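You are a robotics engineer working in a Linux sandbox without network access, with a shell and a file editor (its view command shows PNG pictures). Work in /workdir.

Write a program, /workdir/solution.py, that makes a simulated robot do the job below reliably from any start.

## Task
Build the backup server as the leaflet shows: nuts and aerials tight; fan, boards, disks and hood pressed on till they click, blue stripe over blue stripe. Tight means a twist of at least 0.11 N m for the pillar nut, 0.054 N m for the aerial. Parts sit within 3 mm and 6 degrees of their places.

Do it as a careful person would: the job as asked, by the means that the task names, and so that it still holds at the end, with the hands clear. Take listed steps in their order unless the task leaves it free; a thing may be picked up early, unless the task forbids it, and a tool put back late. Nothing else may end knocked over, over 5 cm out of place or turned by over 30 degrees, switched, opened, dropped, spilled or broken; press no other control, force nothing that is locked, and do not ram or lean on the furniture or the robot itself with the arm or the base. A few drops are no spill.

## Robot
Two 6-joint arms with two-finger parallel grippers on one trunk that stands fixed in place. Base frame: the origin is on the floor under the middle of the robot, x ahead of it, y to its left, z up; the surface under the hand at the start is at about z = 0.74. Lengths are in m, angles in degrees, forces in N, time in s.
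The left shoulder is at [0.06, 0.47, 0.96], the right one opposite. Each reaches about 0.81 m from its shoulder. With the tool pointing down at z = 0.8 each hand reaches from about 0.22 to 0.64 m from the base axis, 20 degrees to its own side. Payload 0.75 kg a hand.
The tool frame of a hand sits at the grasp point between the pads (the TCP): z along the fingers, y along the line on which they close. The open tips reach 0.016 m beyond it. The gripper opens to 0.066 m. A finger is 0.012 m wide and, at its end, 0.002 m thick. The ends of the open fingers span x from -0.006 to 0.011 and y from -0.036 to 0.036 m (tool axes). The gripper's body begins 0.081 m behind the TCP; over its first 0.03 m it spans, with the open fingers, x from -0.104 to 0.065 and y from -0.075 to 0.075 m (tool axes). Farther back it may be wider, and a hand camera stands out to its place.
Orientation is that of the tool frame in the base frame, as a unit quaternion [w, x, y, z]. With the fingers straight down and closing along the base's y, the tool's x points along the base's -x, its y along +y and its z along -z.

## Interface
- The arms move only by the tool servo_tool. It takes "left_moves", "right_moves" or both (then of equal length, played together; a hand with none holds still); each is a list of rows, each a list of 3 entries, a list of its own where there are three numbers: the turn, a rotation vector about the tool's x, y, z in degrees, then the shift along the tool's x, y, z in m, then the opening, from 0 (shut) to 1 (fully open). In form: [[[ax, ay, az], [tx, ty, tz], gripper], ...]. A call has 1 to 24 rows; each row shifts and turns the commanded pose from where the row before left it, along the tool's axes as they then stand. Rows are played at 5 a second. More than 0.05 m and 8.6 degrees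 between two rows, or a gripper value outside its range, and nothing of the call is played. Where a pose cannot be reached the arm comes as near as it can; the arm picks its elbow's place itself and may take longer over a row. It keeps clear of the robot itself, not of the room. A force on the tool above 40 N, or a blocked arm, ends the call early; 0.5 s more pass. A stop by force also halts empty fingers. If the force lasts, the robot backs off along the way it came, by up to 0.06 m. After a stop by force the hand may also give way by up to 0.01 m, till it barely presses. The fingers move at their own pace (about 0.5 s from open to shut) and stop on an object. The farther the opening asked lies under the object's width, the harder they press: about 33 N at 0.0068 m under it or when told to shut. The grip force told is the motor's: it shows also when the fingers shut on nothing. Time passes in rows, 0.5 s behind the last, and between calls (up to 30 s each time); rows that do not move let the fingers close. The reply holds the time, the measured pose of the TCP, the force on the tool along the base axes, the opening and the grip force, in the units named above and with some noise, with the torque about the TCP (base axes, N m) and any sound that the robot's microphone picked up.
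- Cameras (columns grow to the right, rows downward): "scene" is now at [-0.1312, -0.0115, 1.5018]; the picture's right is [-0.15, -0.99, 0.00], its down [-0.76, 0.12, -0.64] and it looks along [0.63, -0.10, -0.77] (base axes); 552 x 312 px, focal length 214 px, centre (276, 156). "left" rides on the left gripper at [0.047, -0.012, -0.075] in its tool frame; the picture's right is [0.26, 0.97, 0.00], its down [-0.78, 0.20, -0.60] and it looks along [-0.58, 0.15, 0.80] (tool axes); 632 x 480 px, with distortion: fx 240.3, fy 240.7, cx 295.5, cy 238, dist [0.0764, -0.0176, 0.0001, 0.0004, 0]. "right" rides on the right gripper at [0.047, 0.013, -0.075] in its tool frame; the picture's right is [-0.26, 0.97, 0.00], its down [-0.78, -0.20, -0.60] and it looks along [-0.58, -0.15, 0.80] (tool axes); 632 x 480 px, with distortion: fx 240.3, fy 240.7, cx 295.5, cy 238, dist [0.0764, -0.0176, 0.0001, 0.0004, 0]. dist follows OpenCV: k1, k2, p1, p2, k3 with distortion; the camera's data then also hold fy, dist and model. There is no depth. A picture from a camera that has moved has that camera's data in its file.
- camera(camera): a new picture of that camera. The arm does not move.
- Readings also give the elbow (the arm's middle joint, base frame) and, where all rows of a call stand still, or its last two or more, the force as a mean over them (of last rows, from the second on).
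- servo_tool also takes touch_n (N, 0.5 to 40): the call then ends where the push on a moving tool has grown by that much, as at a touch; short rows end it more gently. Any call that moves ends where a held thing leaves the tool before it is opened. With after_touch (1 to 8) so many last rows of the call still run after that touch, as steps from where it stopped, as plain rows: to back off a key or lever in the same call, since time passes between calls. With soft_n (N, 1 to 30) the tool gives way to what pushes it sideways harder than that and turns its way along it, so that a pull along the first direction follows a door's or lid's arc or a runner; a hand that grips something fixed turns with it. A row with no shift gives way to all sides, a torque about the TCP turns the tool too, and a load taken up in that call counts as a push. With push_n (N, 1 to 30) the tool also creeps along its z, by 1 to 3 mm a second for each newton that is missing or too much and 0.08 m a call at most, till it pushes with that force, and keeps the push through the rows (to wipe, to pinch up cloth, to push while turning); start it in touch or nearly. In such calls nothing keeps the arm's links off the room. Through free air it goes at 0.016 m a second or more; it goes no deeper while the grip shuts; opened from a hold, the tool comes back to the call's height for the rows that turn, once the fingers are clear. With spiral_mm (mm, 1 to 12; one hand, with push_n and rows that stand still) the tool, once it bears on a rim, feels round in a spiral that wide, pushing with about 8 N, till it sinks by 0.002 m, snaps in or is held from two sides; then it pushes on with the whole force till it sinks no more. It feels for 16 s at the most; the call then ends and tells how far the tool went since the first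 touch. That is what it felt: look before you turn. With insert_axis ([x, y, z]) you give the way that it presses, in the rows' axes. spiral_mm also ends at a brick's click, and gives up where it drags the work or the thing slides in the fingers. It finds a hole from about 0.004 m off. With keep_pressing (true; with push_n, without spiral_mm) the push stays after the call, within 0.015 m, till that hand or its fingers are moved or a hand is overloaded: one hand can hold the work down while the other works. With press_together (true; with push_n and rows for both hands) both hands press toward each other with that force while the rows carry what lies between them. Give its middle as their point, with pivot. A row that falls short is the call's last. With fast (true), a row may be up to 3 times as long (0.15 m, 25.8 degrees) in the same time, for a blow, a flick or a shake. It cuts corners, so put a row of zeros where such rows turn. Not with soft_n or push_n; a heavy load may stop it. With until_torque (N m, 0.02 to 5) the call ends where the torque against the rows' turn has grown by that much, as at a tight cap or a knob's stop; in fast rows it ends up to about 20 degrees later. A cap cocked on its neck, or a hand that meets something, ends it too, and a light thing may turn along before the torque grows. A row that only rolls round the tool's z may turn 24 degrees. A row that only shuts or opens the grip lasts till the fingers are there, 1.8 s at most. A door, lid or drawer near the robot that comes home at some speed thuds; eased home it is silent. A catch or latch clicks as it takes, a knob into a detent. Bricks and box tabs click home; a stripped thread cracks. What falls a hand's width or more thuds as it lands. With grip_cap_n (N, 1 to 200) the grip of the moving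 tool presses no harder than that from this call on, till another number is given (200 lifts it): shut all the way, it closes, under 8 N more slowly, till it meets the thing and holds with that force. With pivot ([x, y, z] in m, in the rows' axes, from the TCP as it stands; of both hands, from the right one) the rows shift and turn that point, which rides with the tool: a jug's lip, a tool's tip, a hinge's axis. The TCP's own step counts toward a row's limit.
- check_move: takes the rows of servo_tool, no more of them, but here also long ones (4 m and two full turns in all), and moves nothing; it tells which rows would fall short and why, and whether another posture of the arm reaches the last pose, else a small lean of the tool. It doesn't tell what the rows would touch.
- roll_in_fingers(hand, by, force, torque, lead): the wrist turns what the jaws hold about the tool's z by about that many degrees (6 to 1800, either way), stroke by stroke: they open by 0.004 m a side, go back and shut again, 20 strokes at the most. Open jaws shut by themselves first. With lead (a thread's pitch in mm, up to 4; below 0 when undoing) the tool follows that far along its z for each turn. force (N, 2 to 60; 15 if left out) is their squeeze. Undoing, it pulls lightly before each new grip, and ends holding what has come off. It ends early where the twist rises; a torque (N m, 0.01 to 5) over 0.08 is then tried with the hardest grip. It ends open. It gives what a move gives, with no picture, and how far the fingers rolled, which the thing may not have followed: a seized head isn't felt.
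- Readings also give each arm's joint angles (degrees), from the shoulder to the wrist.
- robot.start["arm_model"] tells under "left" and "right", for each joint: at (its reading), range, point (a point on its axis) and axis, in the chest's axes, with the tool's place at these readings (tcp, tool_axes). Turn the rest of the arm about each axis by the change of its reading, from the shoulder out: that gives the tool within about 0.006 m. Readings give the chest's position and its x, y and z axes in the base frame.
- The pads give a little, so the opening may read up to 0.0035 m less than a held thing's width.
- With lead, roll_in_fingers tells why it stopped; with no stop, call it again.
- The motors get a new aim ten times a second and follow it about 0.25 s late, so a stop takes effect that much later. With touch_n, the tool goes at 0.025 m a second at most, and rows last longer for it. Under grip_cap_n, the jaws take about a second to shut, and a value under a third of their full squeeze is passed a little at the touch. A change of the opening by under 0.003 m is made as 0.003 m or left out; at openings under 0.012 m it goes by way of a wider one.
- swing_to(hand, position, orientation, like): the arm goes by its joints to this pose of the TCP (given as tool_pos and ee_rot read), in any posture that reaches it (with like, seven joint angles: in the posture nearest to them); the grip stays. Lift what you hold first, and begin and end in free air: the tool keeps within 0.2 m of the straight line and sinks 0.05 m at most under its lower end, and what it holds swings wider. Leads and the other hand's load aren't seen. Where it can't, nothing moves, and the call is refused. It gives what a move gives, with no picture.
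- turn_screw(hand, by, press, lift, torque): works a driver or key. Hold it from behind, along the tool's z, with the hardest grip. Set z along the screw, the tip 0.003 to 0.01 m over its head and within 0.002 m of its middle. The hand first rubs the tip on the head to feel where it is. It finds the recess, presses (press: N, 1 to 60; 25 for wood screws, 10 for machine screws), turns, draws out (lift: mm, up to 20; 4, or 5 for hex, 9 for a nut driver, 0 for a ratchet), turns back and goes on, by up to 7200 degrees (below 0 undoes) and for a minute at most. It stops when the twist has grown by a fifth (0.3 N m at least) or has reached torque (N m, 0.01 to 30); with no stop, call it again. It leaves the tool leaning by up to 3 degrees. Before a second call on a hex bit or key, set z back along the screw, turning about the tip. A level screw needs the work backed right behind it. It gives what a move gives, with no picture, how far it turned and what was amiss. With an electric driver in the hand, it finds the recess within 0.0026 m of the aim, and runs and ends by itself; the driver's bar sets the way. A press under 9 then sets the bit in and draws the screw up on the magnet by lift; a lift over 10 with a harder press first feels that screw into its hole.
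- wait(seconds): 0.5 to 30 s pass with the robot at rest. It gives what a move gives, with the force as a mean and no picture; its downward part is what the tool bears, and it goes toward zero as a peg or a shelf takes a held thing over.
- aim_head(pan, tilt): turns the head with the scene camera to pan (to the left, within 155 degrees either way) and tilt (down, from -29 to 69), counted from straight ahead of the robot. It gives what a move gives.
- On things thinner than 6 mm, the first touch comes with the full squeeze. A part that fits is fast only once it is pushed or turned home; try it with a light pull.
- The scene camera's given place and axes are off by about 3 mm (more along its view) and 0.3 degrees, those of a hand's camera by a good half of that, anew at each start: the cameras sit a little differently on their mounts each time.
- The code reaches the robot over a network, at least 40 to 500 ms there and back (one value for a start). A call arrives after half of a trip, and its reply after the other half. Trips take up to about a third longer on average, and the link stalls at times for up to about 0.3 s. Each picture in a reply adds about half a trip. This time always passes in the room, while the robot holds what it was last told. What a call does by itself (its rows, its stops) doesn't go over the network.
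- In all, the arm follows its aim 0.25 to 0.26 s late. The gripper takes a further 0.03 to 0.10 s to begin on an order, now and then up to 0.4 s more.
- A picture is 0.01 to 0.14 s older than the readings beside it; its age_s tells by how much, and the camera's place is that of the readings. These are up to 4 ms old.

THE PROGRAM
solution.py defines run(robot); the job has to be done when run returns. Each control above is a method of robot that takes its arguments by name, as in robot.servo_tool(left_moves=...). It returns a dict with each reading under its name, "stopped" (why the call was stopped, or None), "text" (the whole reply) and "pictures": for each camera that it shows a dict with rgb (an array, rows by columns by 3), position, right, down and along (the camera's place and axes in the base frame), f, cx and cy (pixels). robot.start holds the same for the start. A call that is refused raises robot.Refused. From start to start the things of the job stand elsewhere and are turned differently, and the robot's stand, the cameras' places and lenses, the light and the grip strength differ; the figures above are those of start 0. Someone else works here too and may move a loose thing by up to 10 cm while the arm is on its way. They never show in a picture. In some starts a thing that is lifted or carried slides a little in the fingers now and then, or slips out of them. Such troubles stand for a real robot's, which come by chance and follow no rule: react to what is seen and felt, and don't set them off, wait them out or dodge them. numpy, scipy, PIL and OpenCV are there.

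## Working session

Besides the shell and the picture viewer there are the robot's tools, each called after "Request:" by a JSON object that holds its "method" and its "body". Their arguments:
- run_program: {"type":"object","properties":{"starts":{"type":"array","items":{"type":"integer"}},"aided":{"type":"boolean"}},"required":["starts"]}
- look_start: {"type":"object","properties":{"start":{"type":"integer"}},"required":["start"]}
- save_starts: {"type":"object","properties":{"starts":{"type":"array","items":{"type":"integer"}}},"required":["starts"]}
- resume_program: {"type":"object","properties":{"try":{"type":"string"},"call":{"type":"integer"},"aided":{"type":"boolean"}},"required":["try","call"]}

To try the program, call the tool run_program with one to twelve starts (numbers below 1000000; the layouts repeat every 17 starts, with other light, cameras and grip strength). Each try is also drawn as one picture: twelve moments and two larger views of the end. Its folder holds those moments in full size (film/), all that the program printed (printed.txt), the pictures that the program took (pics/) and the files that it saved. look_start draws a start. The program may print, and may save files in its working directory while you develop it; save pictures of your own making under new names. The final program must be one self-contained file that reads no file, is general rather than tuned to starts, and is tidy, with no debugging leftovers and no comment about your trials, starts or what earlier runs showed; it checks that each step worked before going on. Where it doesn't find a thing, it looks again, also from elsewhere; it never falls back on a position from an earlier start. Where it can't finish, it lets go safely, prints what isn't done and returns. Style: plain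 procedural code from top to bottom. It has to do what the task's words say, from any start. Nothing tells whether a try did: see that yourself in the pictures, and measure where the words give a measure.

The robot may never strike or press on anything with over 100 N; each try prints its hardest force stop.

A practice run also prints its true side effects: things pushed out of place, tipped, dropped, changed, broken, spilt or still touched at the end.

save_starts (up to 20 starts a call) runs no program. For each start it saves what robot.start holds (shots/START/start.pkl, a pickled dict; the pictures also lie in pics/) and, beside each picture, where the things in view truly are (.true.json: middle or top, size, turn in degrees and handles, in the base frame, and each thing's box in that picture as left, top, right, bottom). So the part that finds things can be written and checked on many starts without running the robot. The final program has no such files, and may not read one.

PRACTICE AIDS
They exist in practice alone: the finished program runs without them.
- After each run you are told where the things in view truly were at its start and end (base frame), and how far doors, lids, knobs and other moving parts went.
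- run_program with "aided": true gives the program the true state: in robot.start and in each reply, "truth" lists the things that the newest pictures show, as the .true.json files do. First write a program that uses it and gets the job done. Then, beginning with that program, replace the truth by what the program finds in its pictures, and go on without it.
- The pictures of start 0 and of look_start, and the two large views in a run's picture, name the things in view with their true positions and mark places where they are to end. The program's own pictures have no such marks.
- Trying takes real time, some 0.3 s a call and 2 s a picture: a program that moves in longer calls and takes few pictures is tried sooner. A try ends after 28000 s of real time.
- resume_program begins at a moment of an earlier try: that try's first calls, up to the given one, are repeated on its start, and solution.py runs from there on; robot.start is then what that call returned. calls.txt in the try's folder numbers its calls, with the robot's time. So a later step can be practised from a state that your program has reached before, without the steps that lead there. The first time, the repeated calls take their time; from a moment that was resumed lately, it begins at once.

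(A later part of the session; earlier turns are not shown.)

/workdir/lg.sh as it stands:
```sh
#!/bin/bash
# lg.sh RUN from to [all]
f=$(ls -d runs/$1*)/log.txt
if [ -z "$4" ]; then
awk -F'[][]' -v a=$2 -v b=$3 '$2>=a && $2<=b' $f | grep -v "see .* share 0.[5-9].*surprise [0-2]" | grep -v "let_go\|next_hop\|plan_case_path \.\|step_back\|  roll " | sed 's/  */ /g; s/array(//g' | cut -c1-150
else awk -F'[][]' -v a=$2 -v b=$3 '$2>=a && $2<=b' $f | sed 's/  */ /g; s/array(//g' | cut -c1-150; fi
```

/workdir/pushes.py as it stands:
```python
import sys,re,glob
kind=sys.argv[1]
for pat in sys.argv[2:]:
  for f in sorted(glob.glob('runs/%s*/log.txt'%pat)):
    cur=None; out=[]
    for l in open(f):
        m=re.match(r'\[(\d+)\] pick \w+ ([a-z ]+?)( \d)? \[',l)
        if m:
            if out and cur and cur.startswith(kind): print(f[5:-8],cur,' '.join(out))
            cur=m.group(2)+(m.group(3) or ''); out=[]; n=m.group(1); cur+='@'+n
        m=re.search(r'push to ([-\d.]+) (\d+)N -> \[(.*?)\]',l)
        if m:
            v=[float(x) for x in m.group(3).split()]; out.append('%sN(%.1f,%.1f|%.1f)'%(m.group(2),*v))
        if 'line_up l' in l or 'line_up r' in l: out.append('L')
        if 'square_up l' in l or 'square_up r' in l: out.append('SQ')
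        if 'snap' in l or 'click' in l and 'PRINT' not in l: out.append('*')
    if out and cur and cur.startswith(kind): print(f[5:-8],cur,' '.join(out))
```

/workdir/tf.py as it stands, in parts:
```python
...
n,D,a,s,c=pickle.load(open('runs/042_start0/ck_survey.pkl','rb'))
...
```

```bash
cd /workdir; ./lg.sh 073_start207 318 575 | grep -v "CHECKP" | cut -c1-170 | head -70
```

```text
[323] BUILT nut 1 True calls 107 real 121 true [0.391, 0.063, 0.783] yaw -156.0 tilt 0 est-true [-1. 1. 0.]
[323] pick right nut 2 [ 386 -171 745 -157 83] lean -82 w 15 at [ 0. 0. 28.]
[333] PRINT Setback with the nut 2: the fingers do not get round the nut 2
[334] pick right nut 2 [ 386 -171 745 -156 82] lean -82 w 15 at [ 0. 0. 28.]
[350] pick done 17s ('F [ 6.1 1.8 21.7] T [-0.14 -0.24 0.02] w 12.6 sq 33', [ 2.9, 0.1, 6.4, -0. , 0.8, -0. ]))
[351] <servo_tool> stopped in row 3 (right hand): the held thing left the tool; the commanded pose is now the measured one ['stopped in row 3 (right h
[352] lose nut 2
[352] PRINT Setback with the nut 2: the nut 2 is not where it was
[383] find_small nut 2 .
[383] find_small done 1s (None, [ 389., -170., 745.]), np.float64(0.1), 'true [0.384, -0.189, 0.747] yaw -6.0 tilt 83 est-true [ 1. 2. -0.]')
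[383] pick right nut 2 [ 389 -170 745 -166 84] lean -82 w 15 at [ 0. 0. 28.]
[399] pick done 14s ('F [-6.5 -1.8 24.4] T [-0.88 -2.22 -0.37] w 13.7 sq 33', [ 2.5, 0.1, 6.2, -0. , 0.4, -0. ]))
[401] held nut 2 [2.5 0. 5.4 0.1 2.7 0.6] true [0.381, -0.191, 0.769] yaw -6.0 tilt 82 est-true [0. 3. 0.]
[401] put right [ 380 -146 744 90 82]
[403] <servo_tool> stopped in row 19 (right hand): the held thing left the tool; the commanded pose is now the measured one ['heard: thud', 'stopped i
[404] lose nut 2
[404] PRINT Setback with the nut 2: the nut 2 is not where it was
[435] find_small nut 2 .
[435] close_views nut 2 [403. 43. 764.]
[449] EXAMINED nut 2 False 5s evidence 0.00 tilt 63 true [0.391, 0.063, 0.783] yaw 59.0 tilt 0 est-true [ 22. -21. -22.]
[449] close_views nut 2 [407. 72. 763.]
[469] EXAMINED nut 2 False 3s evidence 0.00 tilt 151 true [0.391, 0.063, 0.783] yaw 59.0 tilt 0 est-true [ 9. -6. -11.]
[469] find_small done 45s False
[496] find_small nut 2 .
[496] close_views nut 2 [406. -90. 758.]
[515] see peg holder True share 0.75 n 248 surprise 4.1 [ 2.6 -2. -3.1 -0.4 -0.6 -0.2]
[515] EXAMINED nut 2 True 3s evidence 0.45 tilt 114 true [0.406, -0.094, 0.754] yaw -12.0 tilt 115 est-true [ 1. 3. -0.]
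[515] find_small done 29s (None, [411., -76., 761.]), np.float64(-0.41), 'true [0.406, -0.094, 0.754] yaw -12.0 tilt 115 est-true [ 1. 3. -0.]')
[515] pick right nut 2 [411 -76 761 75 114] lean 0 w 34 at [ 0. 0. 17.]
[520] see nut 2 False share 0.32 n 50 surprise 1.0 [-0.2 0.5 -0.9 -0.4 -0.2 0. ]
[520] see nut 2 False share 0.31 n 49 surprise 0.6 [-0.4 0.3 -0.9 -0.9 -0.1 0.4]
[520] see nut 2 False share 0.31 n 48 surprise 0.3 [-0.7 0.2 -0.9 -0.9 0. 0.4]
[520] lose nut 2
[520] PRINT Setback with the nut 2: the nut 2 is not where it was
[549] find_small nut 2 .
[549] close_views nut 2 [405. -91. 760.]
[558] see peg holder True share 0.60 n 281 surprise 3.2 [ 2.2 -1.9 -2. -0.2 -0.6 -0.3]
[566] see peg holder True share 0.80 n 157 surprise 3.5 [ 3.2 -0.4 -2. 0.2 -0.6 0.2]
[566] EXAMINED nut 2 True 4s evidence 0.44 tilt 112 true [0.406, -0.094, 0.754] yaw -12.0 tilt 115 est-true [-0. 3. 0.]
[566] find_small done 25s (None, [410., -76., 761.]), np.float64(-0.38), 'true [0.406, -0.094, 0.754] yaw -12.0 tilt 115 est-true [-0. 3. 0.]')
[566] pick right nut 2 [410 -76 761 74 112] lean 0 w 34 at [ 0. 0. 17.]
[573] see nut 2 False share 0.29 n 51 surprise 1.0 [-0.8 -0.7 -0.6 -0.1 0.1 0.1]
[573] see nut 2 False share 0.29 n 52 surprise 0.7 [-1. -0.9 -0.6 -0.3 0.3 0. ]
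[573] see nut 2 False share 0.32 n 52 surprise 0.7 [-1.1 -1. -0.6 -0.8 0.2 0.4]
[573] lose nut 2
[573] PRINT Setback with the nut 2: the nut 2 is not where it was
```

```bash
cd /workdir; ./lg.sh 073_start203 121 131 all; ./lg.sh 073_start203 146 149 all; python3 pushes.py processor 06 07 | cut -c1-200 | tail -75; grep -n "processor\|socket" src/25_parts.py; python3 -c "
import cv2,glob
ims=[cv2.imread('runs/073_start203/see_%04d.jpg'%n) for n in (123,130)]
import numpy as np
cv2.imwrite('v/a.png',np.hstack([i[250:800,300:1000] for i in ims]))"
```

```text
[121] see processor True share 0.66 n 113 surprise 0.8 [ 0.2 -0. 0.1 0. -0.1 0.1]
[121] see case True share 0.72 n 642 surprise 1.9 [ 0.6 1. 1.1 -0.1 -0.4 0.1]
[121] held processor [-1.4 0. -0.1 -0.1 -0.5 -0.1] true [0.407, 0.056, 0.794] yaw 19.0 tilt 1 est-true [ 0. -0. -1.]
[123] see processor True share 0.60 n 142 surprise 1.2 [ 0.2 0. 0.2 0.2 -0. 0.1]
[123] see case True share 0.70 n 608 surprise 1.0 [ 0.2 0.2 0.2 -0. -0. 0. ]
[123] held processor [-1.2 0.1 -0.3 0.1 -0.5 -0.2] true [0.408, 0.055, 0.771] yaw 20.0 tilt 1 est-true [ 0. 0. -1.]
[124] line_up done 7s [-1.2 0.1 -0.3 0.1 -0.5 -0.2]
[125] push to 0.0 2N -> [ 2.1 -0.9 2. ] [-0.4 -0.1 0.1] F [-3.4 4.2 6.7] T [0.17 0.02 0.07] w 36.4 sq 32
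[126] push to 0.0 5N -> [ 2.3 -1.2 1.8] [ 0.1 -0.1 -0.2] F [-4.7 7. 8.5] T [ 0.1 -0.1 -0.02] w 36.4 sq 32
[126] let_go left case
[128] let_go done 1s F [ 3.3 -2.9 -1.3] T [-0.01 0.06 0.04] w 48.3 sq 0
[130] see case True share 0.68 n 749 surprise 1.2 [-0.3 0.2 0.1 -0. -0. 0. ]
[130] see processor True share 0.72 n 146 surprise 2.4 [ 2.8 -0.7 -0.1 0.2 -2.7 -1.5]
[130] BUILT processor True calls 99 real 166 true [0.409, 0.056, 0.761] yaw 17.0 tilt 5 est-true [-2. -0. -1.]
[130] CHECKPOINT done processor call 130
[130] next_hop heat sink . .
[130] next_hop done 0s 
[130] pick left heat sink [260 222 740 0 0] lean 0 w 46 at [ 0. 0. 14.]
[146] see heat sink True share 0.63 n 494 surprise 1.0 [-0. -0.2 -0.1 -0.2 -0.1 -0. ]
[146] see case True share 0.78 n 643 surprise 0.8 [ 0.3 0.3 0.6 0.2 -0. 0. ]
[146] held heat sink [-0.6 0. -0.2 0.1 -0.1 0.1] true [0.408, 0.056, 0.817] yaw 20.0 tilt 0 est-true [ 0. 1. -0.]
[148] see heat sink True share 0.65 n 493 surprise 0.4 [ 0. -0. 0.1 0. -0. -0. ]
[148] see case True share 0.76 n 615 surprise 0.7 [-0.1 0.2 0.1 0. 0. 0. ]
[148] held heat sink [-0.5 0. -0.3 0.1 -0.1 0.1] true [0.406, 0.055, 0.791] yaw 19.0 tilt 0 est-true [ 1. 1. -0.]
063_start150 processor@128 L 2N(0.8,-0.4|-1.4) 5N(0.5,-0.3|-1.4)
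063_start151 processor@117 L 2N(-0.3,-0.6|0.8) 5N(-0.5,-0.7|0.7)
063_start152 processor@84 L 2N(-0.1,-0.3|-0.3) 5N(0.3,-0.5|-0.4)
063_start153 processor@160 L
063_start154 processor@145 L 2N(-0.1,-0.1|-0.4) 5N(0.7,-0.1|-1.1)
063_start155 processor@126 L 2N(0.3,-0.4|0.8) 5N(0.5,-0.9|0.4)
064_start153 processor@319 L 2N(0.3,-0.3|0.3) 5N(0.2,-0.5|0.2)
066_start87 processor@213 L 2N(-0.1,-2.3|2.2) 5N(-0.0,-4.2|2.2)
066_start87 processor@239 L 2N(0.2,-0.1|-0.2) 5N(0.4,-0.3|-0.8)
067_start156 processor@205 L 2N(-0.7,0.1|0.6) 5N(-0.8,0.1|0.4)
067_start157 processor@97 L 2N(0.2,-0.2|-0.2) 5N(-0.4,-1.1|-0.1)
067_start158 processor@115 L 2N(1.4,1.3|2.4) 2N(-1.3,-0.0|0.0) 5N(-1.0,0.1|-0.1)
067_start159 processor@149 L 2N(-0.3,0.2|-0.6) 5N(-0.3,0.4|-0.6)
067_start160 processor@108 L 2N(0.2,-0.0|-0.4) 5N(0.3,-0.1|-0.4)
067_start161 processor@85 L 2N(-0.2,0.6|0.3) 5N(-0.2,0.6|0.3)
067_start162 processor@99 L 2N(0.3,0.2|0.7) 5N(0.3,0.2|0.7)
067_start163 processor@78 L 2N(-0.9,1.1|0.6) 5N(-0.8,1.0|0.6)
067_start164 processor@109 L 2N(-0.7,0.1|0.5) 5N(-0.6,1.0|0.6)
067_start165 processor@103 L 2N(0.5,-0.9|0.3) 5N(-0.3,-1.0|-0.4)
067_start166 processor@105 L 2N(1.0,-0.2|1.3) 5N(1.1,-0.3|1.3)
067_start167 processor@108 L 2N(-1.2,0.0|0.5) 5N(-1.3,0.1|0.5)
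068_start164 processor@137 L 2N(-0.8,-0.3|0.4) 5N(-1.3,0.4|-0.8)
068_start165 processor@106 L 2N(0.3,0.3|-0.1) 5N(0.3,-0.1|-0.1)
068_start168 processor@113 L 2N(0.8,1.1|1.5) 5N(1.6,1.2|1.5)
068_start169 processor@86 L 2N(-0.8,0.4|0.7) 5N(-0.6,0.2|0.5)
068_start170 processor@191 L 2N(-0.1,-0.5|1.3) 5N(-0.7,0.3|-0.2)
068_start171 processor@200 L 2N(-0.4,1.3|-1.2) 5N(0.1,1.1|-1.4)
068_start172 processor@129 L 2N(-0.2,-0.9|1.2) 5N(-0.2,-1.0|1.1)
068_start173 processor@131 L 2N(-0.2,0.5|-0.1) 5N(0.2,-0.5|-0.5)
068_start174 processor@77 L 2N(0.4,0.2|0.8) 5N(0.1,0.1|0.7)
068_start175 processor@167 L 2N(-0.5,0.4|0.1) 5N(-0.5,0.6|0.1)
068_start176 processor@122 L 2N(0.3,-0.3|0.3) 5N(0.5,0.1|0.3)
068_start177 processor@113 L 2N(0.8,-0.4|0.7) 5N(1.5,-0.5|-0.5)
071_start178 processor@119 L 2N(-0.1,-0.5|-0.4) 5N(-0.1,-1.1|-0.7)
071_start179 processor@100 L 2N(0.0,0.1|1.2) 5N(0.1,-0.0|1.3)
071_start180 processor@76 L 2N(1.3,1.7|1.7) 5N(0.7,2.0|1.1)
071_start181 processor@118 L 2N(-0.4,-1.4|1.5) 5N(-0.6,-1.3|1.3)
071_start182 processor@106 L 2N(-0.3,-0.1|-0.7) 5N(-0.5,-0.8|-0.7)
071_start183 processor@146 L 2N(0.2,-0.2|0.4) 5N(0.4,-0.7|0.4)
071_start184 processor@105 L 2N(-0.9,0.8|1.1) 5N(-1.0,0.9|1.0)
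071_start185 processor@111 L 2N(0.1,0.3|1.3) 5N(1.5,1.8|1.5)
071_start185 processor@141 L 2N(0.4,-0.5|0.0) 5N(0.4,-0.8|-0.0)
071_start186 processor@83 L 2N(0.7,-0.2|1.9) 5N(0.9,-1.1|1.6)
071_start187 processor@135 L 2N(-0.9,0.2|1.4) 5N(-1.1,-0.1|1.4)
071_start188 processor@137 L 2N(0.2,-0.6|0.2) 5N(0.2,-0.4|-0.1)
071_start189 processor@132 L 2N(0.6,-0.3|0.9) 5N(-0.4,-0.1|-0.1)
072_start190 processor@109 L 2N(0.4,-0.3|-0.1) 5N(1.1,-0.7|-0.2)
072_start191 processor@76 L 2N(1.0,0.6|-1.0) 5N(0.6,-0.1|-1.2)
072_start192 processor@162 L
072_start192 processor@193 L 2N(-1.0,0.7|-1.0) 5N(-0.5,1.3|-1.0)
072_start193 processor@129 L 2N(-0.0,0.7|-0.4) 5N(0.0,1.1|-0.4)
072_start194 processor@90 L 2N(-0.2,0.1|0.7) 5N(0.2,0.3|0.7)
072_start195 processor@90 L
072_start195 processor@120 L 2N(0.3,0.0|-0.2) 5N(0.5,-0.2|-0.2)
072_start196 processor@112 L 2N(-0.1,0.0|-0.2) 5N(-0.2,1.0|-0.2)
072_start197 processor@80 L 2N(-0.7,-0.5|-0.2) 5N(-0.2,-0.1|-0.1)
072_start198 processor@106 L 2N(-0.1,-0.7|-0.7) 5N(-0.2,-0.6|-0.7)
072_start199 processor@106 L 2N(-0.1,-0.2|-0.1) 5N(-0.0,-0.5|-0.1)
072_start200 processor@106 L
072_start200 processor@133 L 2N(0.0,0.2|-0.5) 5N(0.1,-0.2|-0.5)
072_start201 processor@108 L
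072_start201 processor@136 L 2N(0.8,-0.1|-0.6) 5N(0.7,-0.1|-0.6)
073_start202 processor@113 L 2N(0.5,0.7|1.3) 5N(1.2,0.6|1.4)
073_start203 processor@106 L 2N(2.1,-0.9|2.0) 5N(2.3,-1.2|1.8)
073_start204 processor@160 L 2N(0.1,-0.8|-1.0) 5N(-0.8,-1.6|-1.6)
073_start205 processor@144 L 2N(0.2,-0.3|0.9) 5N(0.7,-0.5|0.7)
073_start206 processor@128 L 2N(-0.2,-0.2|0.4) 5N(0.3,-0.3|0.4)
073_start207 processor@163 L 2N(0.8,-0.0|-0.1) 5N(0.7,0.0|-0.1)
073_start208 processor@99 L
073_start208 processor@154 L 2N(-0.2,0.6|1.2) 5N(-0.0,-0.0|1.2)
073_start209 processor@119 L 2N(-0.6,0.3|-0.1) 5N(-0.6,0.7|-0.1)
073_start210 processor@149 L 2N(-0.7,-0.3|-0.5) 5N(-0.6,-0.1|-0.5)
073_start211 processor@94 L 2N(0.9,-0.1|0.4) 5N(1.4,-0.6|0.1)
073_start212 processor@89 L 2N(-0.7,0.1|0.8) 5N(-0.8,0.2|0.9)
073_start213 processor@174 L 2N(0.2,-0.1|-0.9) 5N(0.3,0.1|-1.0)
68:    "processor": block(0, 0, 19, 19, 0.4, 1, "board") + block(0, 0, 16, 16, 1, 4.7, "lid"),
83:    "processor": ("peg holder", at(-87.3, 0, 21.2)),
93:    "processor": ("case", at(-33, 0, 17)),
```

View /workdir/v/a.png

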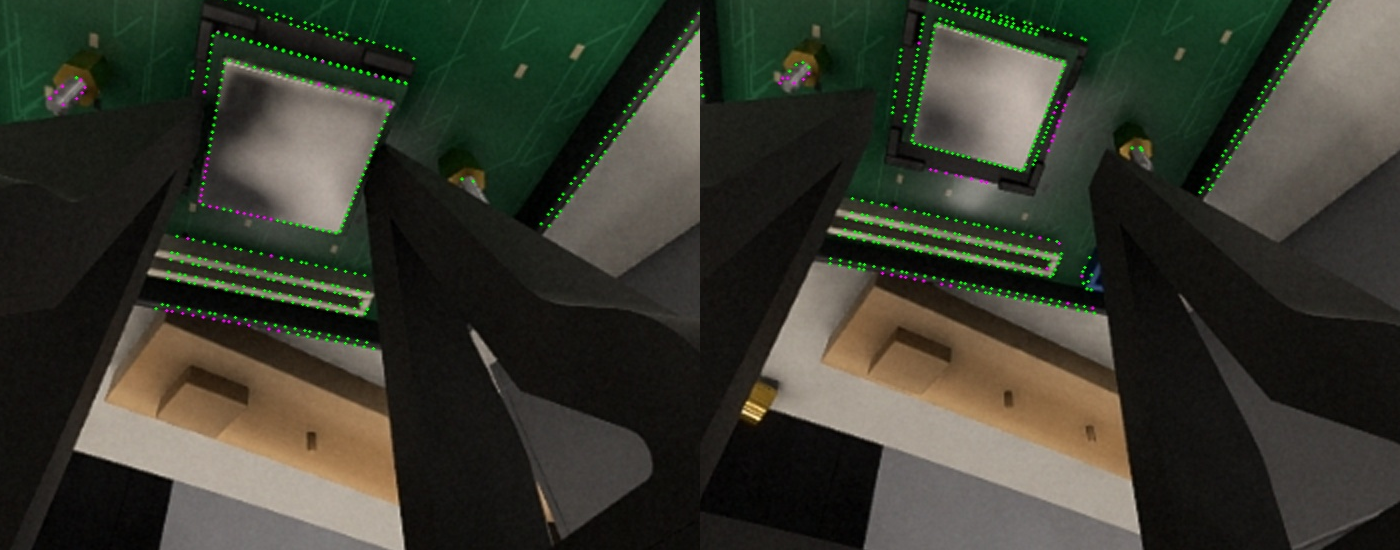

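```bash
cd /workdir && wc -l src/*.py && cat src/70_fitting.py
```

```text
    86 src/10_geometry.py
    60 src/15_kinematics.py
   125 src/20_shapes.py
   119 src/25_parts.py
   230 src/30_vision.py
   172 src/35_world.py
   198 src/40_arms.py
   126 src/42_room.py
   184 src/45_looking.py
   473 src/47_search.py
   202 src/50_grips.py
   114 src/55_case.py
   164 src/60_handling.py
    94 src/65_ways.py
   321 src/70_fitting.py
    72 src/80_job.py
  2740 total


# ---------------------------------------------------------------- fitting a held part

# How far over its seat a part first meets what guides it (mm).
ENTRIES = {"processor": 3.5, "heat sink": 11, "nut": 6.8, "fan": 3.6, "wireless card": 7.1, "memory": 7.1, "disk": 17.1,
           "hood": 10.9, "aerial": 6.8}
# How far over its seat a part may still be when it rests on its catch (mm).
CATCHES = {"disk": 2.8, "hood": 3.3}
# How far a rod sinks over its stud before the thread takes it (mm).
STEPS = {"nut": 2.8, "aerial": 3.9}
CLICKING = ("fan", "wireless card", "memory", "disk", "hood")
# The twist that counts as tight (N m). The aerial needs less, but the wrist's friction can feign that much.
TIGHT = {"nut": 0.11, "aerial": 0.1}
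STROKE = 155 * DEG


def choose_seat(hand, name):
    """Of the turns with which the held part fits its seat, the easiest for this hand, in the frame of what takes it."""
    base, seat = SEATS[name]
    seats = seat @ seat_turns(name)
    costs = grip_costs(name, pose_of(base) @ seats, [grip is ARMS[hand]["grip"] for grip in GRIPS[kind_of(name)]])
    costs = costs[:, HANDS.index(hand)].min(1)
    if kind_of(name) in RODS:
        costs += 0.3 * readings_for(hand, pose_of(base) @ seats @ ARMS[hand]["grip"]["pose"])[:, 5]
    return seats[costs.argmin()]


def off_seat(name, seat):
    """The twist from a part's seat to the part."""
    return to_twist(inverse(seat) @ between(SEATS[name][0], name))


def over(hand, seat, height):
    """The joint readings at which the held part is this high over its seat."""
    return holding(hand, pose_of(SEATS[held_by(hand)][0]) @ seat @ shift(z=height))


def side_view(hand):
    """The joint readings at which the other hand's camera best sees the held part from the side, or None."""
    name, watcher = held_by(hand), other(hand)
    points = apply(pose_of(name), balls_of(name)[:, :3])
    points = points[points[:, 2] < points[:, 2].min() + 0.035]
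    eyes = eyes_on(points.mean(0), (118, 130), (0.2, 0.25, 0.3))
    tools = eyes @ inverse(MOUNTS[watcher])
    joints = readings_for(watcher, tools)
    aside = (tools[:, 1, 3] - pose_of(hand)[1, 3]) * np.sign(SHOULDERS[watcher][1])
    best, most = None, 0
    for i in np.flatnonzero((joint_room(joints) > 6 * DEG) & (aside > 0.05) & (tools[:, 2, 2] < -0.25)):
        if gap_to_other(watcher, tools[i:i + 1])[0] > 0.035 and clearance(tools[i], hand_balls(FULL_WIDTH), [watcher]) > 0.02:
            eye = inverse(eyes[i])
            seen = apply(eye, points)
            bodies = [(shape, eye @ pose) for shape, pose in bodies_before(watcher, name)]
            clear = (cast(seen / seen[:, 2:], bodies, eye[:3, 2])[0] > seen[:, 2]).mean()
            worth = clear * (0.4 + abs(eyes[i, :3, 2] @ pose_of(hand)[:3, 1])) * (2 - tools[i, 2, 2]) / norm(seen.mean(0))
            if worth > most and path_clearance(watcher, [ARMS[watcher]["joints"], joints[i]]) > 0.01:
                best, most = joints[i], worth
    return best


def watch(hand):
    """Learns from the other hand's camera how the held part stands to its seat."""
    name, watcher = held_by(hand), other(hand)
    set_width(watcher, FULL_WIDTH)
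    joints = side_view(hand)
    if joints is not None:
        travel(watcher, joints)
        view = look(watcher, SEATS[name][0])
        any(notice(view, name, slip(hand, *far)) for far in ([(1.5, 2)] if name == "hood" else [(3, 5), (5, 14)]))
        park(watcher)


def line_up(hand, seat, height, watched):
    """Holds the part this high over its seat, going by pictures that show both. The hood hides its seat from its own hand."""
    name = held_by(hand)
    bases = [] if name == "hood" else [SEATS[name][0]]
    park(other(hand))
    travel(hand, raised(hand, over(hand, seat, height), 0.03))
    loosen("case", creep(0.5, 0.3))
    views = [look(hand, *bases)]
    if watched or name == "hood":
        watch(hand)
    move(hand, [over(hand, seat, height + 3 * MM)], 6 * MM, free=kind_of(name) not in EDGE_ON)
    views.append(look(hand, *bases))
    if name in ("processor", "heat sink", "fan") and not watched and (askew(hand, 3 * MM) or all(view.get("puzzling") for view in views)):
        raise Trouble("the " + name + " has slid between the pads")
    settle(hand, over(hand, seat, height), 1.0 * MM)


def push_down(hand, seat, height, force, rows=3):
    """Brings the held part to this height over its seat, pushing straight down with this force. Gives where it got to."""
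    glide(hand, over(hand, seat, min(height, off_seat(held_by(hand), seat)[2] - 1 * MM)), rows, force)
    return off_seat(held_by(hand), seat)


def tipped(name, seat):
    """True if a card has gone aside as it does when one corner is caught and it turns between the pads."""
    return kind_of(name) in EDGE_ON and norm(off_seat(name, seat)[:2]) > 4 * MM


def follow_down(hand, seat):
    """Lets a part that has found its guide slide down it. True if it comes near its seat."""
    name = held_by(hand)
    near, height = CATCHES.get(kind_of(name), 3.8) * MM, off_seat(name, seat)[2]
    for force in (3, 3, 3, 5, 8):
        if height > near - 1 * MM and not clicked():
            before, height = height, push_down(hand, seat, max(height - 5 * MM, 0), force)[2]
            if not clicked() and (height > max(before - 1.5 * MM, near + 2.5 * MM) or tipped(name, seat)):
                return False
    return height < near or clicked()


def hover(hand, seat, height):
    """Lifts the held part straight up to this height, and only then brings it over this seat."""
    name = held_by(hand)
    if off_seat(name, seat)[2] < height - 1 * MM:
        glide(hand, raised(hand, ARMS[hand]["joints"], height - off_seat(name, seat)[2]), 4)
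    settle(hand, over(hand, seat, height), 0.8 * MM, kind_of(name) not in EDGE_ON)


def trial_shift(hand, lap, attempt):
    """Where a part is tried: first at its seat, then a card to and fro along its slot and anything else round about."""
    if kind_of(held_by(hand)) in EDGE_ON:
        way = np.cross(ARMS[hand]["grip"]["pads"][:3, 1], Z) * (-1) ** (lap + attempt)
    else:
        way = turn(Z, (attempt * 120 + lap * 60) * DEG) @ X
    return way * (1.6 + 0.45 * lap) * MM * (attempt > 0)


def touch_down(hand, seat, spot):
    """Lowers the held part by way of this spot in its seat's frame till it sinks no more. Gives the spot at which it stands."""
    for step in range(5):
        push_down(hand, seat @ shift(*spot[:2]), spot[2] - 1.5 * MM, 2, 3 if step else 5)
        before, spot = spot, off_seat(held_by(hand), seat)[:3]
        if step and spot[2] > before[2] - 0.6 * MM:
            break
    return spot


def feel_for_stud(hand, seat, lap):
    """Sets the held rod on its stud well off the middle, then tries places till it sinks by a step. Gives the seat as felt, or None."""
    entry, step, spots = ENTRIES[kind_of(held_by(hand))] * MM, STEPS[kind_of(held_by(hand))] * MM, []
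    aims = [turn(Z, 2.4 * lap) @ Y * 3.4 * MM] + [trial_shift(hand, lap, attempt) for attempt in range(4)]
    while aims:
        aim, level = aims.pop(0), max([entry] + [spot[2] for spot in spots])
        hover(hand, seat @ shift(*aim), level + 4.5 * MM)
        spots.append(touch_down(hand, seat, aim + level * Z))
        top = max(spot[2] for spot in spots)
        sunk = [spot for spot in spots if abs(top - spot[2] - step) < 0.75 * MM and norm(spot[:2]) < 4.5 * MM]
        if sunk and sunk[-1] is spots[-1]:
            return seat @ shift(*spots[-1][:2], top - entry)
        if sunk and len(spots) < 5:
            aims.insert(0, sunk[-1] * (1, 1, 0))
    hover(hand, seat, level + 4.5 * MM)
    return None


def feel_for_guide(hand, seat, lap):
    """Touches the held part down lightly, each time a little elsewhere, till it slides in. Gives the seat as felt, or None."""
    name = held_by(hand)
    entry, drift = ENTRIES[kind_of(name)] * MM, np.zeros(3)
    for attempt in range(3):
        aim = seat @ shift(*trial_shift(hand, lap, attempt))
        if attempt:
            hover(hand, aim @ shift(*-drift), max(entry, off[2]) + 2.5 * MM)
        off = push_down(hand, aim @ shift(*-drift), entry - 3.5 * MM, 2 * (entry < 10 * MM), 5)[:3] - drift
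        felt, aside = aim @ shift(*off[:2]), norm(off_seat(name, seat)[:2])
        if off[2] < entry - 1.3 * MM and (name != "fan" or aside < 2 * MM) and follow_down(hand, felt):
            return felt
        if tipped(name, felt) or off_seat(name, seat)[2] < entry - 7 * MM:
            break
        drift += 0.4 * np.clip(off, -3 * MM, 3 * MM) * (1, 1, 0)
    hover(hand, seat, max(entry, off[2]) + 2.5 * MM)
    if kind_of(name) in EDGE_ON:
        square_up(hand)
    return None


def enter(hand, seat, again):
    """Brings the held part into what guides it to its seat. Gives the seat as it was felt."""
    name = held_by(hand)
    SESSION["heard"], is_rod = "", kind_of(name) in RODS
    for lap in range(4):
        line_up(hand, seat, (ENTRIES[kind_of(name)] + (5 if is_rod else 3)) * MM, lap > 0 or again)
        felt = (feel_for_stud if is_rod else feel_for_guide)(hand, seat, lap)
        if felt is not None:
            return felt
    raise Trouble("the " + name + " does not go in")


def clicked():
    return "snap" in SESSION["heard"] or "click" in SESSION["heard"]


def stands_proud(name, seat):
    """True if a part lies beside its seat or has a corner up."""
    points = balls_of(name)[:, :3]
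    gaps = apply(inverse(seat) @ between(SEATS[name][0], name), points) - points
    return gaps[:, 2].max() > 1.2 * MM or norm(gaps[:, :2]).max() > 3.5 * MM


def press_home(hand, seat, felt):
    """Pushes the held part home and lets it go."""
    name = held_by(hand)
    base, clicks = SEATS[name][0], kind_of(name) in CLICKING
    for forces in ((9, 14, 19, 24), (14, 24, 29, 33)) if clicks else ((5,),):
        for force in forces:
            if not clicked() and not tipped(name, felt):
                push_down(hand, felt, 0, force)
        if clicks and not clicked():
            glide(hand, over(hand, felt, off_seat(name, felt)[2] + 3 * MM), 4)
    if not (clicked() if clicks else off_seat(name, felt)[2] < 2.5 * MM):
        if kind_of(name) in EDGE_ON:
            square_up(hand)
        raise Trouble("the " + name + " does not go home")
    if clicks:
        SESSION["fast"].add(name)
    let_go(hand, base)
    note(name, base, seat, spread(0.3, 0.3))
    rise(hand, 0.03)
    view = look(hand, base)
    if not clicks and notice(view, name, spread(1.5, 2)) and stands_proud(name, seat):
        attach(name, None)
        raise Trouble("the " + name + " is off its seat")
    note(name, base, seat, spread(0.3, 0.3))


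def twist_on(hand):
    """The torque against a roll to the right, as the motors tell it."""
    return -ARMS[hand]["torque"] @ pose_of(hand)[:3, 2]


def lasting_twist(hand, idle, least):
    """Rolls on in small steps while the twist beyond `idle` stays over `least`. Gives the twists that it read."""
    twists = [twist_on(hand)]
    while len(twists) < 10 and np.mean(twists) - idle > least:
        roll(hand, ARMS[hand]["aim"][5] + 2.5 * DEG)
        twists.append(twist_on(hand))
    return twists


def take_again(hand, name):
    """Opens the hand, turns it back and closes it on a rod that stands on its stud. Gives the wrist's own friction."""
    grip = ARMS[hand]["grip"]
    roll(hand, -STROKE, grip["opening"])
    friction = -twist_on(hand)
    loosen(root_of(name), creep(1, 1))
    look(hand, SEATS[name][0])
    goals = readings_for(hand, pose_of(name) @ spins(72) @ grip["pose"] @ shift(-0.7 * MM))
    settle(hand, goals[np.abs(goals[:, 5] + STROKE).argmin()], 1.0 * MM)
    close_on(hand, name, grip)
    relax(hand)
    return friction


def screw_home(hand):
    """Turns a rod down its thread, stroke by stroke, till the pads slip on it with a twist that is tight."""
    name = held_by(hand)
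    (base, seat), tight, idle = SEATS[name], TIGHT[kind_of(name)], [0.05] * 3
    relax(hand)
    note(name, base, seat @ shift(z=1.5 * MM), spread(0.1, 0.1))
    for _ in range(16):
        idle.append(take_again(hand, name))
        for end in np.linspace(-STROKE, STROKE - 20 * DEG, 5)[1:]:
            roll(hand, end)
            twists = lasting_twist(hand, np.mean(idle), 0.5 * tight + 0.01)
            if len(twists) == 10:
                break
            idle += twists
        if len(twists) == 10 and np.mean(twists[1:]) - np.mean(idle) > tight:
            SESSION["fast"].add(name)
            relax(hand)
            set_width(hand, ARMS[hand]["grip"]["opening"])
            note(name, base, seat, spread(0.1, 0.1))
            back_off(hand, name)
            return
    raise Trouble("the " + name + " does not get tight")


def take_in_place(name):
    """Grips a part that is on its seat but not yet fast; a rod is gripped along its axis. Gives the hand."""
    poses, grips = stances(name)[0], GRIPS[kind_of(name)]
    costs = grip_costs(name, poses, [grip["fits"] and not (kind_of(name) in RODS and grip["lean"]) for grip in grips])
    if not np.isfinite(costs.min()):
        raise OutOfReach("the " + name + " is out of reach")
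    stance, h, g = np.unravel_index(costs.argmin(), costs.shape)
    pick(HANDS[h], name, poses[stance], grips[g])
    return HANDS[h]


def start_thread(hand, seat):
    """Gives a rod on its stud the first turns. A leaning hand cannot turn it, and leaves it there."""
    name = held_by(hand)
    depth = (ENTRIES[kind_of(name)] - STEPS[kind_of(name)]) * MM
    if not any(push_down(hand, seat, depth - 0.5 * MM, force)[2] < depth + 0.7 * MM for force in (0, 2, 4, 6)):
        raise Trouble("the " + name + " does not stay on its stud")
    if not ARMS[hand]["grip"]["lean"]:
        roll(hand, STROKE)
        return
    let_go(hand, SEATS[name][0])
    note(name, SEATS[name][0], SEATS[name][1] @ shift(z=2 * MM), spread(0.3, 0.3))
    back_off(hand, name)


def fit(name):
    """Brings a part to its seat and makes it fast there."""
    if not in_place(name):
        again = bool(holder_of(name))
        hand = fetch(name)
        seat = choose_seat(hand, name)
        felt = enter(hand, seat, again)
        if kind_of(name) in RODS:
            start_thread(hand, felt)
    if in_place(name):
        SESSION["heard"], seat = "", between(SEATS[name][0], name)
        felt = seat
        hand = take_in_place(name)
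    if kind_of(name) in RODS:
        screw_home(hand)
    else:
        press_home(hand, seat, felt)
```

```bash
cd /workdir && cat src/80_job.py src/60_handling.py
```

```text
# ---------------------------------------------------------------- the job

def step_back():
    """After a step has gone wrong: frees the hands of what is fixed and lifts them clear."""
    for hand in HANDS:
        if held_by(hand) == "case":
            release_case(hand)
        if not held_by(hand) and ARMS[hand]["opening"] == 0:
            set_width(hand, ARMS[hand]["width"] + 0.01)
        if clearance(pose_of(hand), moving_balls(hand), [hand]) < 0.015:
            rise(hand, 0.04)


def build_in(name):
    """Fits one part, trying anew when something goes wrong. True if it is home."""
    names, stuck = list(SEATS)[list(SEATS).index(name):], False
    for attempt in range(10):
        try:
            if attempt:
                step_back()
            find_strays()
            if name in SESSION["fast"]:
                return True
            if attempt and holder_of(name) and kind_of(name) not in EDGE_ON + LARGE:
                ARMS[holder_of(name)]["grip"]["cost"] += 0.3
                set_down(name)
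            if stuck:
                bring_case([name] + names, 3)
            elif not in_place(name) and not holder_of(name):
                if name == "processor" or work_costs(pose_of("case")[None], [name])[0] > 2.5:
                    bring_case(names)
            fit(name)
            return True
        except Exception as trouble:
            print("Setback with the " + name + ":", trouble)
            stuck = isinstance(trouble, OutOfReach) and not stuck
    return False


def lower_and_open(hand):
    """Lets go of a part where it is, as low as it will go."""
    for _ in range(30):
        if clearance(pose_of(hand), moving_balls(hand), [hand]) > 6 * MM:
            glide(hand, raised(hand, ARMS[hand]["joints"], -8 * MM), 2)
    let_go(hand, None)
    rise(hand, 0.05)


def withdraw():
    """Leaves the hands empty and clear of the work."""
    for hand in HANDS:
        for step in (step_back, lambda: held_by(hand) and set_down(held_by(hand)),
                     lambda: held_by(hand) and lower_and_open(hand), lambda: park(hand)):
            try:
                step()
            except Exception as trouble:
                print("Setback in withdrawing:", trouble)


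def run(robot):
    wake_arms(robot)
    undone = list(SEATS)
    try:
        first_survey()
        while undone and build_in(undone[0]):
            del undone[0]
    except Exception as trouble:
        print("Cannot begin:", trouble)
    withdraw()
    print("Not done: " + ", ".join(undone) if undone else "The server is built.")


# ---------------------------------------------------------------- taking and leaving

# The case is drawn with most of its weight taken off the table. The waist is soft, so its aim goes ahead.
DRAWING_HEIGHT, WAIST_LEAD = 5 * MM, 4 * DEG


def reach_for(hand, pose, pivot=np.zeros(3)):
    joints = readings_for(hand, pose, pivot)
    if joint_room(joints) < -4 * DEG:
        raise OutOfReach("a place is beyond the " + hand + " hand's reach")
    return joints


def holding(hand, pose):
    """The joint readings at which the held part has this pose."""
    in_hand = NODES[held_by(hand)]["pose"]
    return reach_for(hand, pose @ inverse(in_hand), in_hand[:3, 3])


def close_on(hand, name, grip):
    """Shuts the fingers, and breaks off if what they meet is not as wide as this grip should be."""
    set_width(hand, 0)
    if not max(0.2 * grip["width"], grip["width"] - 4.5 * MM) < ARMS[hand]["width"] < grip["width"] + 2.5 * MM:
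        set_width(hand, max(grip["opening"], ARMS[hand]["width"] + 6 * MM))
        grip["cost"] += 0.3
        SESSION["misses"].append((name, pose_of(name)[:3, 3]))
        lose(name)


def roomy_opening(name, tool, grip):
    """The opening that keeps the fingers farthest from both the thing and its neighbours."""
    if name == "case" or abs(tool[2, 1]) > 0.05:
        return grip["opening"]
    widths = np.minimum(grip["opening"] + np.arange(0, 11, 2) * MM, FULL_WIDTH)
    return max(widths, key=lambda width: min(clearance(above(tool, 2 * MM), hand_balls(width), [name], table=False), (width - grip["width"]) / 2))


def height_to_clear(name, tool, width):
    """How far the hand must be over its grip to be clear of everything, should it stray sideways."""
    heights = np.arange(15, 91, 3) * MM
    strays = frame(p=heights[:, None, None] * Z + 6 * MM * circle(6))
    clear = clearance(strays @ tool, hand_balls(width), table=False).min(1) > 5 * MM
    return heights[clear.argmax()] if clear.any() else 0.045


def pick(hand, name, stance, grip):
    """Closes the hand on a thing."""
    offset = inverse(pose_of(name)) @ stance
    tool = offset @ grip["pose"]
    opening = roomy_opening(name, pose_of(name) @ tool, grip)
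    height = height_to_clear(name, pose_of(name) @ tool, opening)
    park(other(hand))
    set_width(hand, opening)
    travel(hand, raised(hand, reach_for(hand, pose_of(name) @ tool), height + 0.025))
    loosen(root_of(name), creep(0.5, 0.3, root_of(name)))
    look_round(look(hand, name), root_of(name))
    move(hand, [raised(hand, reach_for(hand, pose_of(name) @ tool), height)], 8 * MM)
    look(hand, name)
    goal = reach_for(hand, pose_of(name) @ tool)
    settle(hand, raised(hand, goal, height), 2.5 * MM)
    move(hand, [goal], 6 * MM, free=False)
    if norm(jacobian(hand, goal)[:3] @ (goal - ARMS[hand]["joints"])) > 7 * MM:
        grip["cost"] += 0.5
        raise Trouble("the fingers do not get round the " + name)
    settle(hand, goal, 0.9 * MM if kind_of(name) in RODS else 1.3 * MM)
    close_on(hand, name, grip)
    SESSION["origins"][name] = dict(NODES[name])
    reframe(name, offset)
    attach(name, hand)
    loosen(name, spread_about(grip["pads"], (0.7, 1.5, 0.7), (2, 0.8 if stance[2, 2] > 0.99 else 2, 2)))
    insist(hand, name, inverse(grip["pose"]), spread_about(grip["pads"], (30, 0.15, 30), (0.5, 60, 0.5)))
    ARMS[hand].update(grip=grip, load=WEIGHTS.get(kind_of(name), 0.0))
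    SESSION["dim"].discard(name)


def on_table(name, shifts):
    """Takes in that a thing stands flat on the table."""
    insist(None, name, flattened(pose_of(name)), spread((300, 300, shifts), (0.1, 0.1, 300)))


def let_go(hand, parent):
    """Opens the hand and leaves the part with this parent."""
    relax(hand)
    attach(held_by(hand), parent)
    ARMS[hand]["load"] = 0.0
    set_width(hand, ARMS[hand]["grip"]["opening"])


def back_off(hand, name):
    """Lifts the open hand clear of a part."""
    top, tips = apply(pose_of(name), balls_of(name)[:, :3])[:, 2].max(), apply(pose_of(hand), TIP)[2]
    rise(hand, max(0.04, top - tips + 0.01))


def leave(hand, target):
    """Takes the held thing straight to this place on the table and lets it go there."""
    name, goal = held_by(hand), holding(hand, above(target, 4 * MM))
    move(hand, [goal], 6 * MM)
    settle(hand, goal, 1.5 * MM)
    glide(hand, holding(hand, above(target, -2 * MM)), 6)
    let_go(hand, None)
    loosen(name, spread(1.5, 3))
    if target[2, 2] > 0.99:
        on_table(name, 0.3)
    back_off(hand, name)
    look(hand, name)


def put(hand, target):
    travel(hand, raised(hand, holding(hand, target), 0.03))
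    look_round(look(hand))
    leave(hand, target)


def square_up(hand):
    """Presses the lower edge of the held card on the table. That sets it level and tells how far it has slid."""
    name = held_by(hand)
    poses, tolls = (v.reshape(-1, *v.shape[2:]) for v in resting_places(name, room_map([name])))
    costs = grip_costs(name, poses, [grip is ARMS[hand]["grip"] for grip in GRIPS[kind_of(name)]])[:, HANDS.index(hand)].min(1)
    target = poses[(costs + tolls + norm(poses[:, :2, 3] - pose_of(name)[:2, 3])).argmin()]
    travel(hand, raised(hand, holding(hand, target), 0.025))
    for height in np.arange(15, -6, -5) * MM:
        if pose_of(name)[2, 3] - TABLE_Z < height + 8 * MM or height > 14 * MM:
            glide(hand, holding(hand, above(target, height)), 3)
    for force in (12, 20, 2):
        glide(hand, holding(hand, above(target, pose_of(name)[2, 3] - TABLE_Z)), 2, force)
    loosen(name, spread((0.1, 0.1, 10), 0.1))
    insist(None, name, above(pose_of(name), TABLE_Z - pose_of(name)[2, 3]), spread((300, 300, 0.3), 300))


def release_case(hand):
    """Lets the case down where it is."""
    ARMS[hand]["load"] = 0.0
    glide(hand, readings_for(hand, flattened(pose_of("case")) @ ARMS[hand]["grip"]["pose"]), 6)
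    let_go(hand, None)
    loosen("case", spread(3.0, 2.5))
    on_table("case", 0.2)
    rise(hand, 0.05)
    look(hand, "case")


def draw_case(path):
    """Draws the case along these poses, as far as one hold allows. Gives the rest of the path."""
    gain = np.arange(len(path))[:, None, None] - 8 * np.maximum.accumulate(case_grip_costs(path), 0)
    if not np.isfinite(gain[1:].max()):
        raise Trouble("the case is out of reach")
    last, h, g = np.unravel_index(gain[1:].argmax(), gain[1:].shape)
    hand, grip, ahead = HANDS[h], GRIPS["case"][g], np.zeros(6)
    pick(hand, "case", pose_of("case"), grip)
    ARMS[hand]["load"] = 5.0 if abs(grip["pads"][:2, 3]).max() < 0.05 else 3.0
    for step in list(range(3, last - 1, 5)) + [last + 1] * 2:
        goal = readings_for(hand, above(path[step], DRAWING_HEIGHT) @ grip["pose"])
        glide(hand, goal + ahead, 8)
        loosen("case", spread_about(grip["pads"], 1.5, 2.5))
        look(hand, "case")
        ahead[0] = np.clip(ahead[0] + 0.7 * (goal - ARMS[hand]["joints"])[0], -WAIST_LEAD, WAIST_LEAD)
        if norm(path[step][:3, 3] - pose_of("case")[:3, 3]) > 0.05:
            grip["cost"] += 0.3
            release_case(hand)
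            return None
    release_case(hand)
    return path[last + 1:]
```

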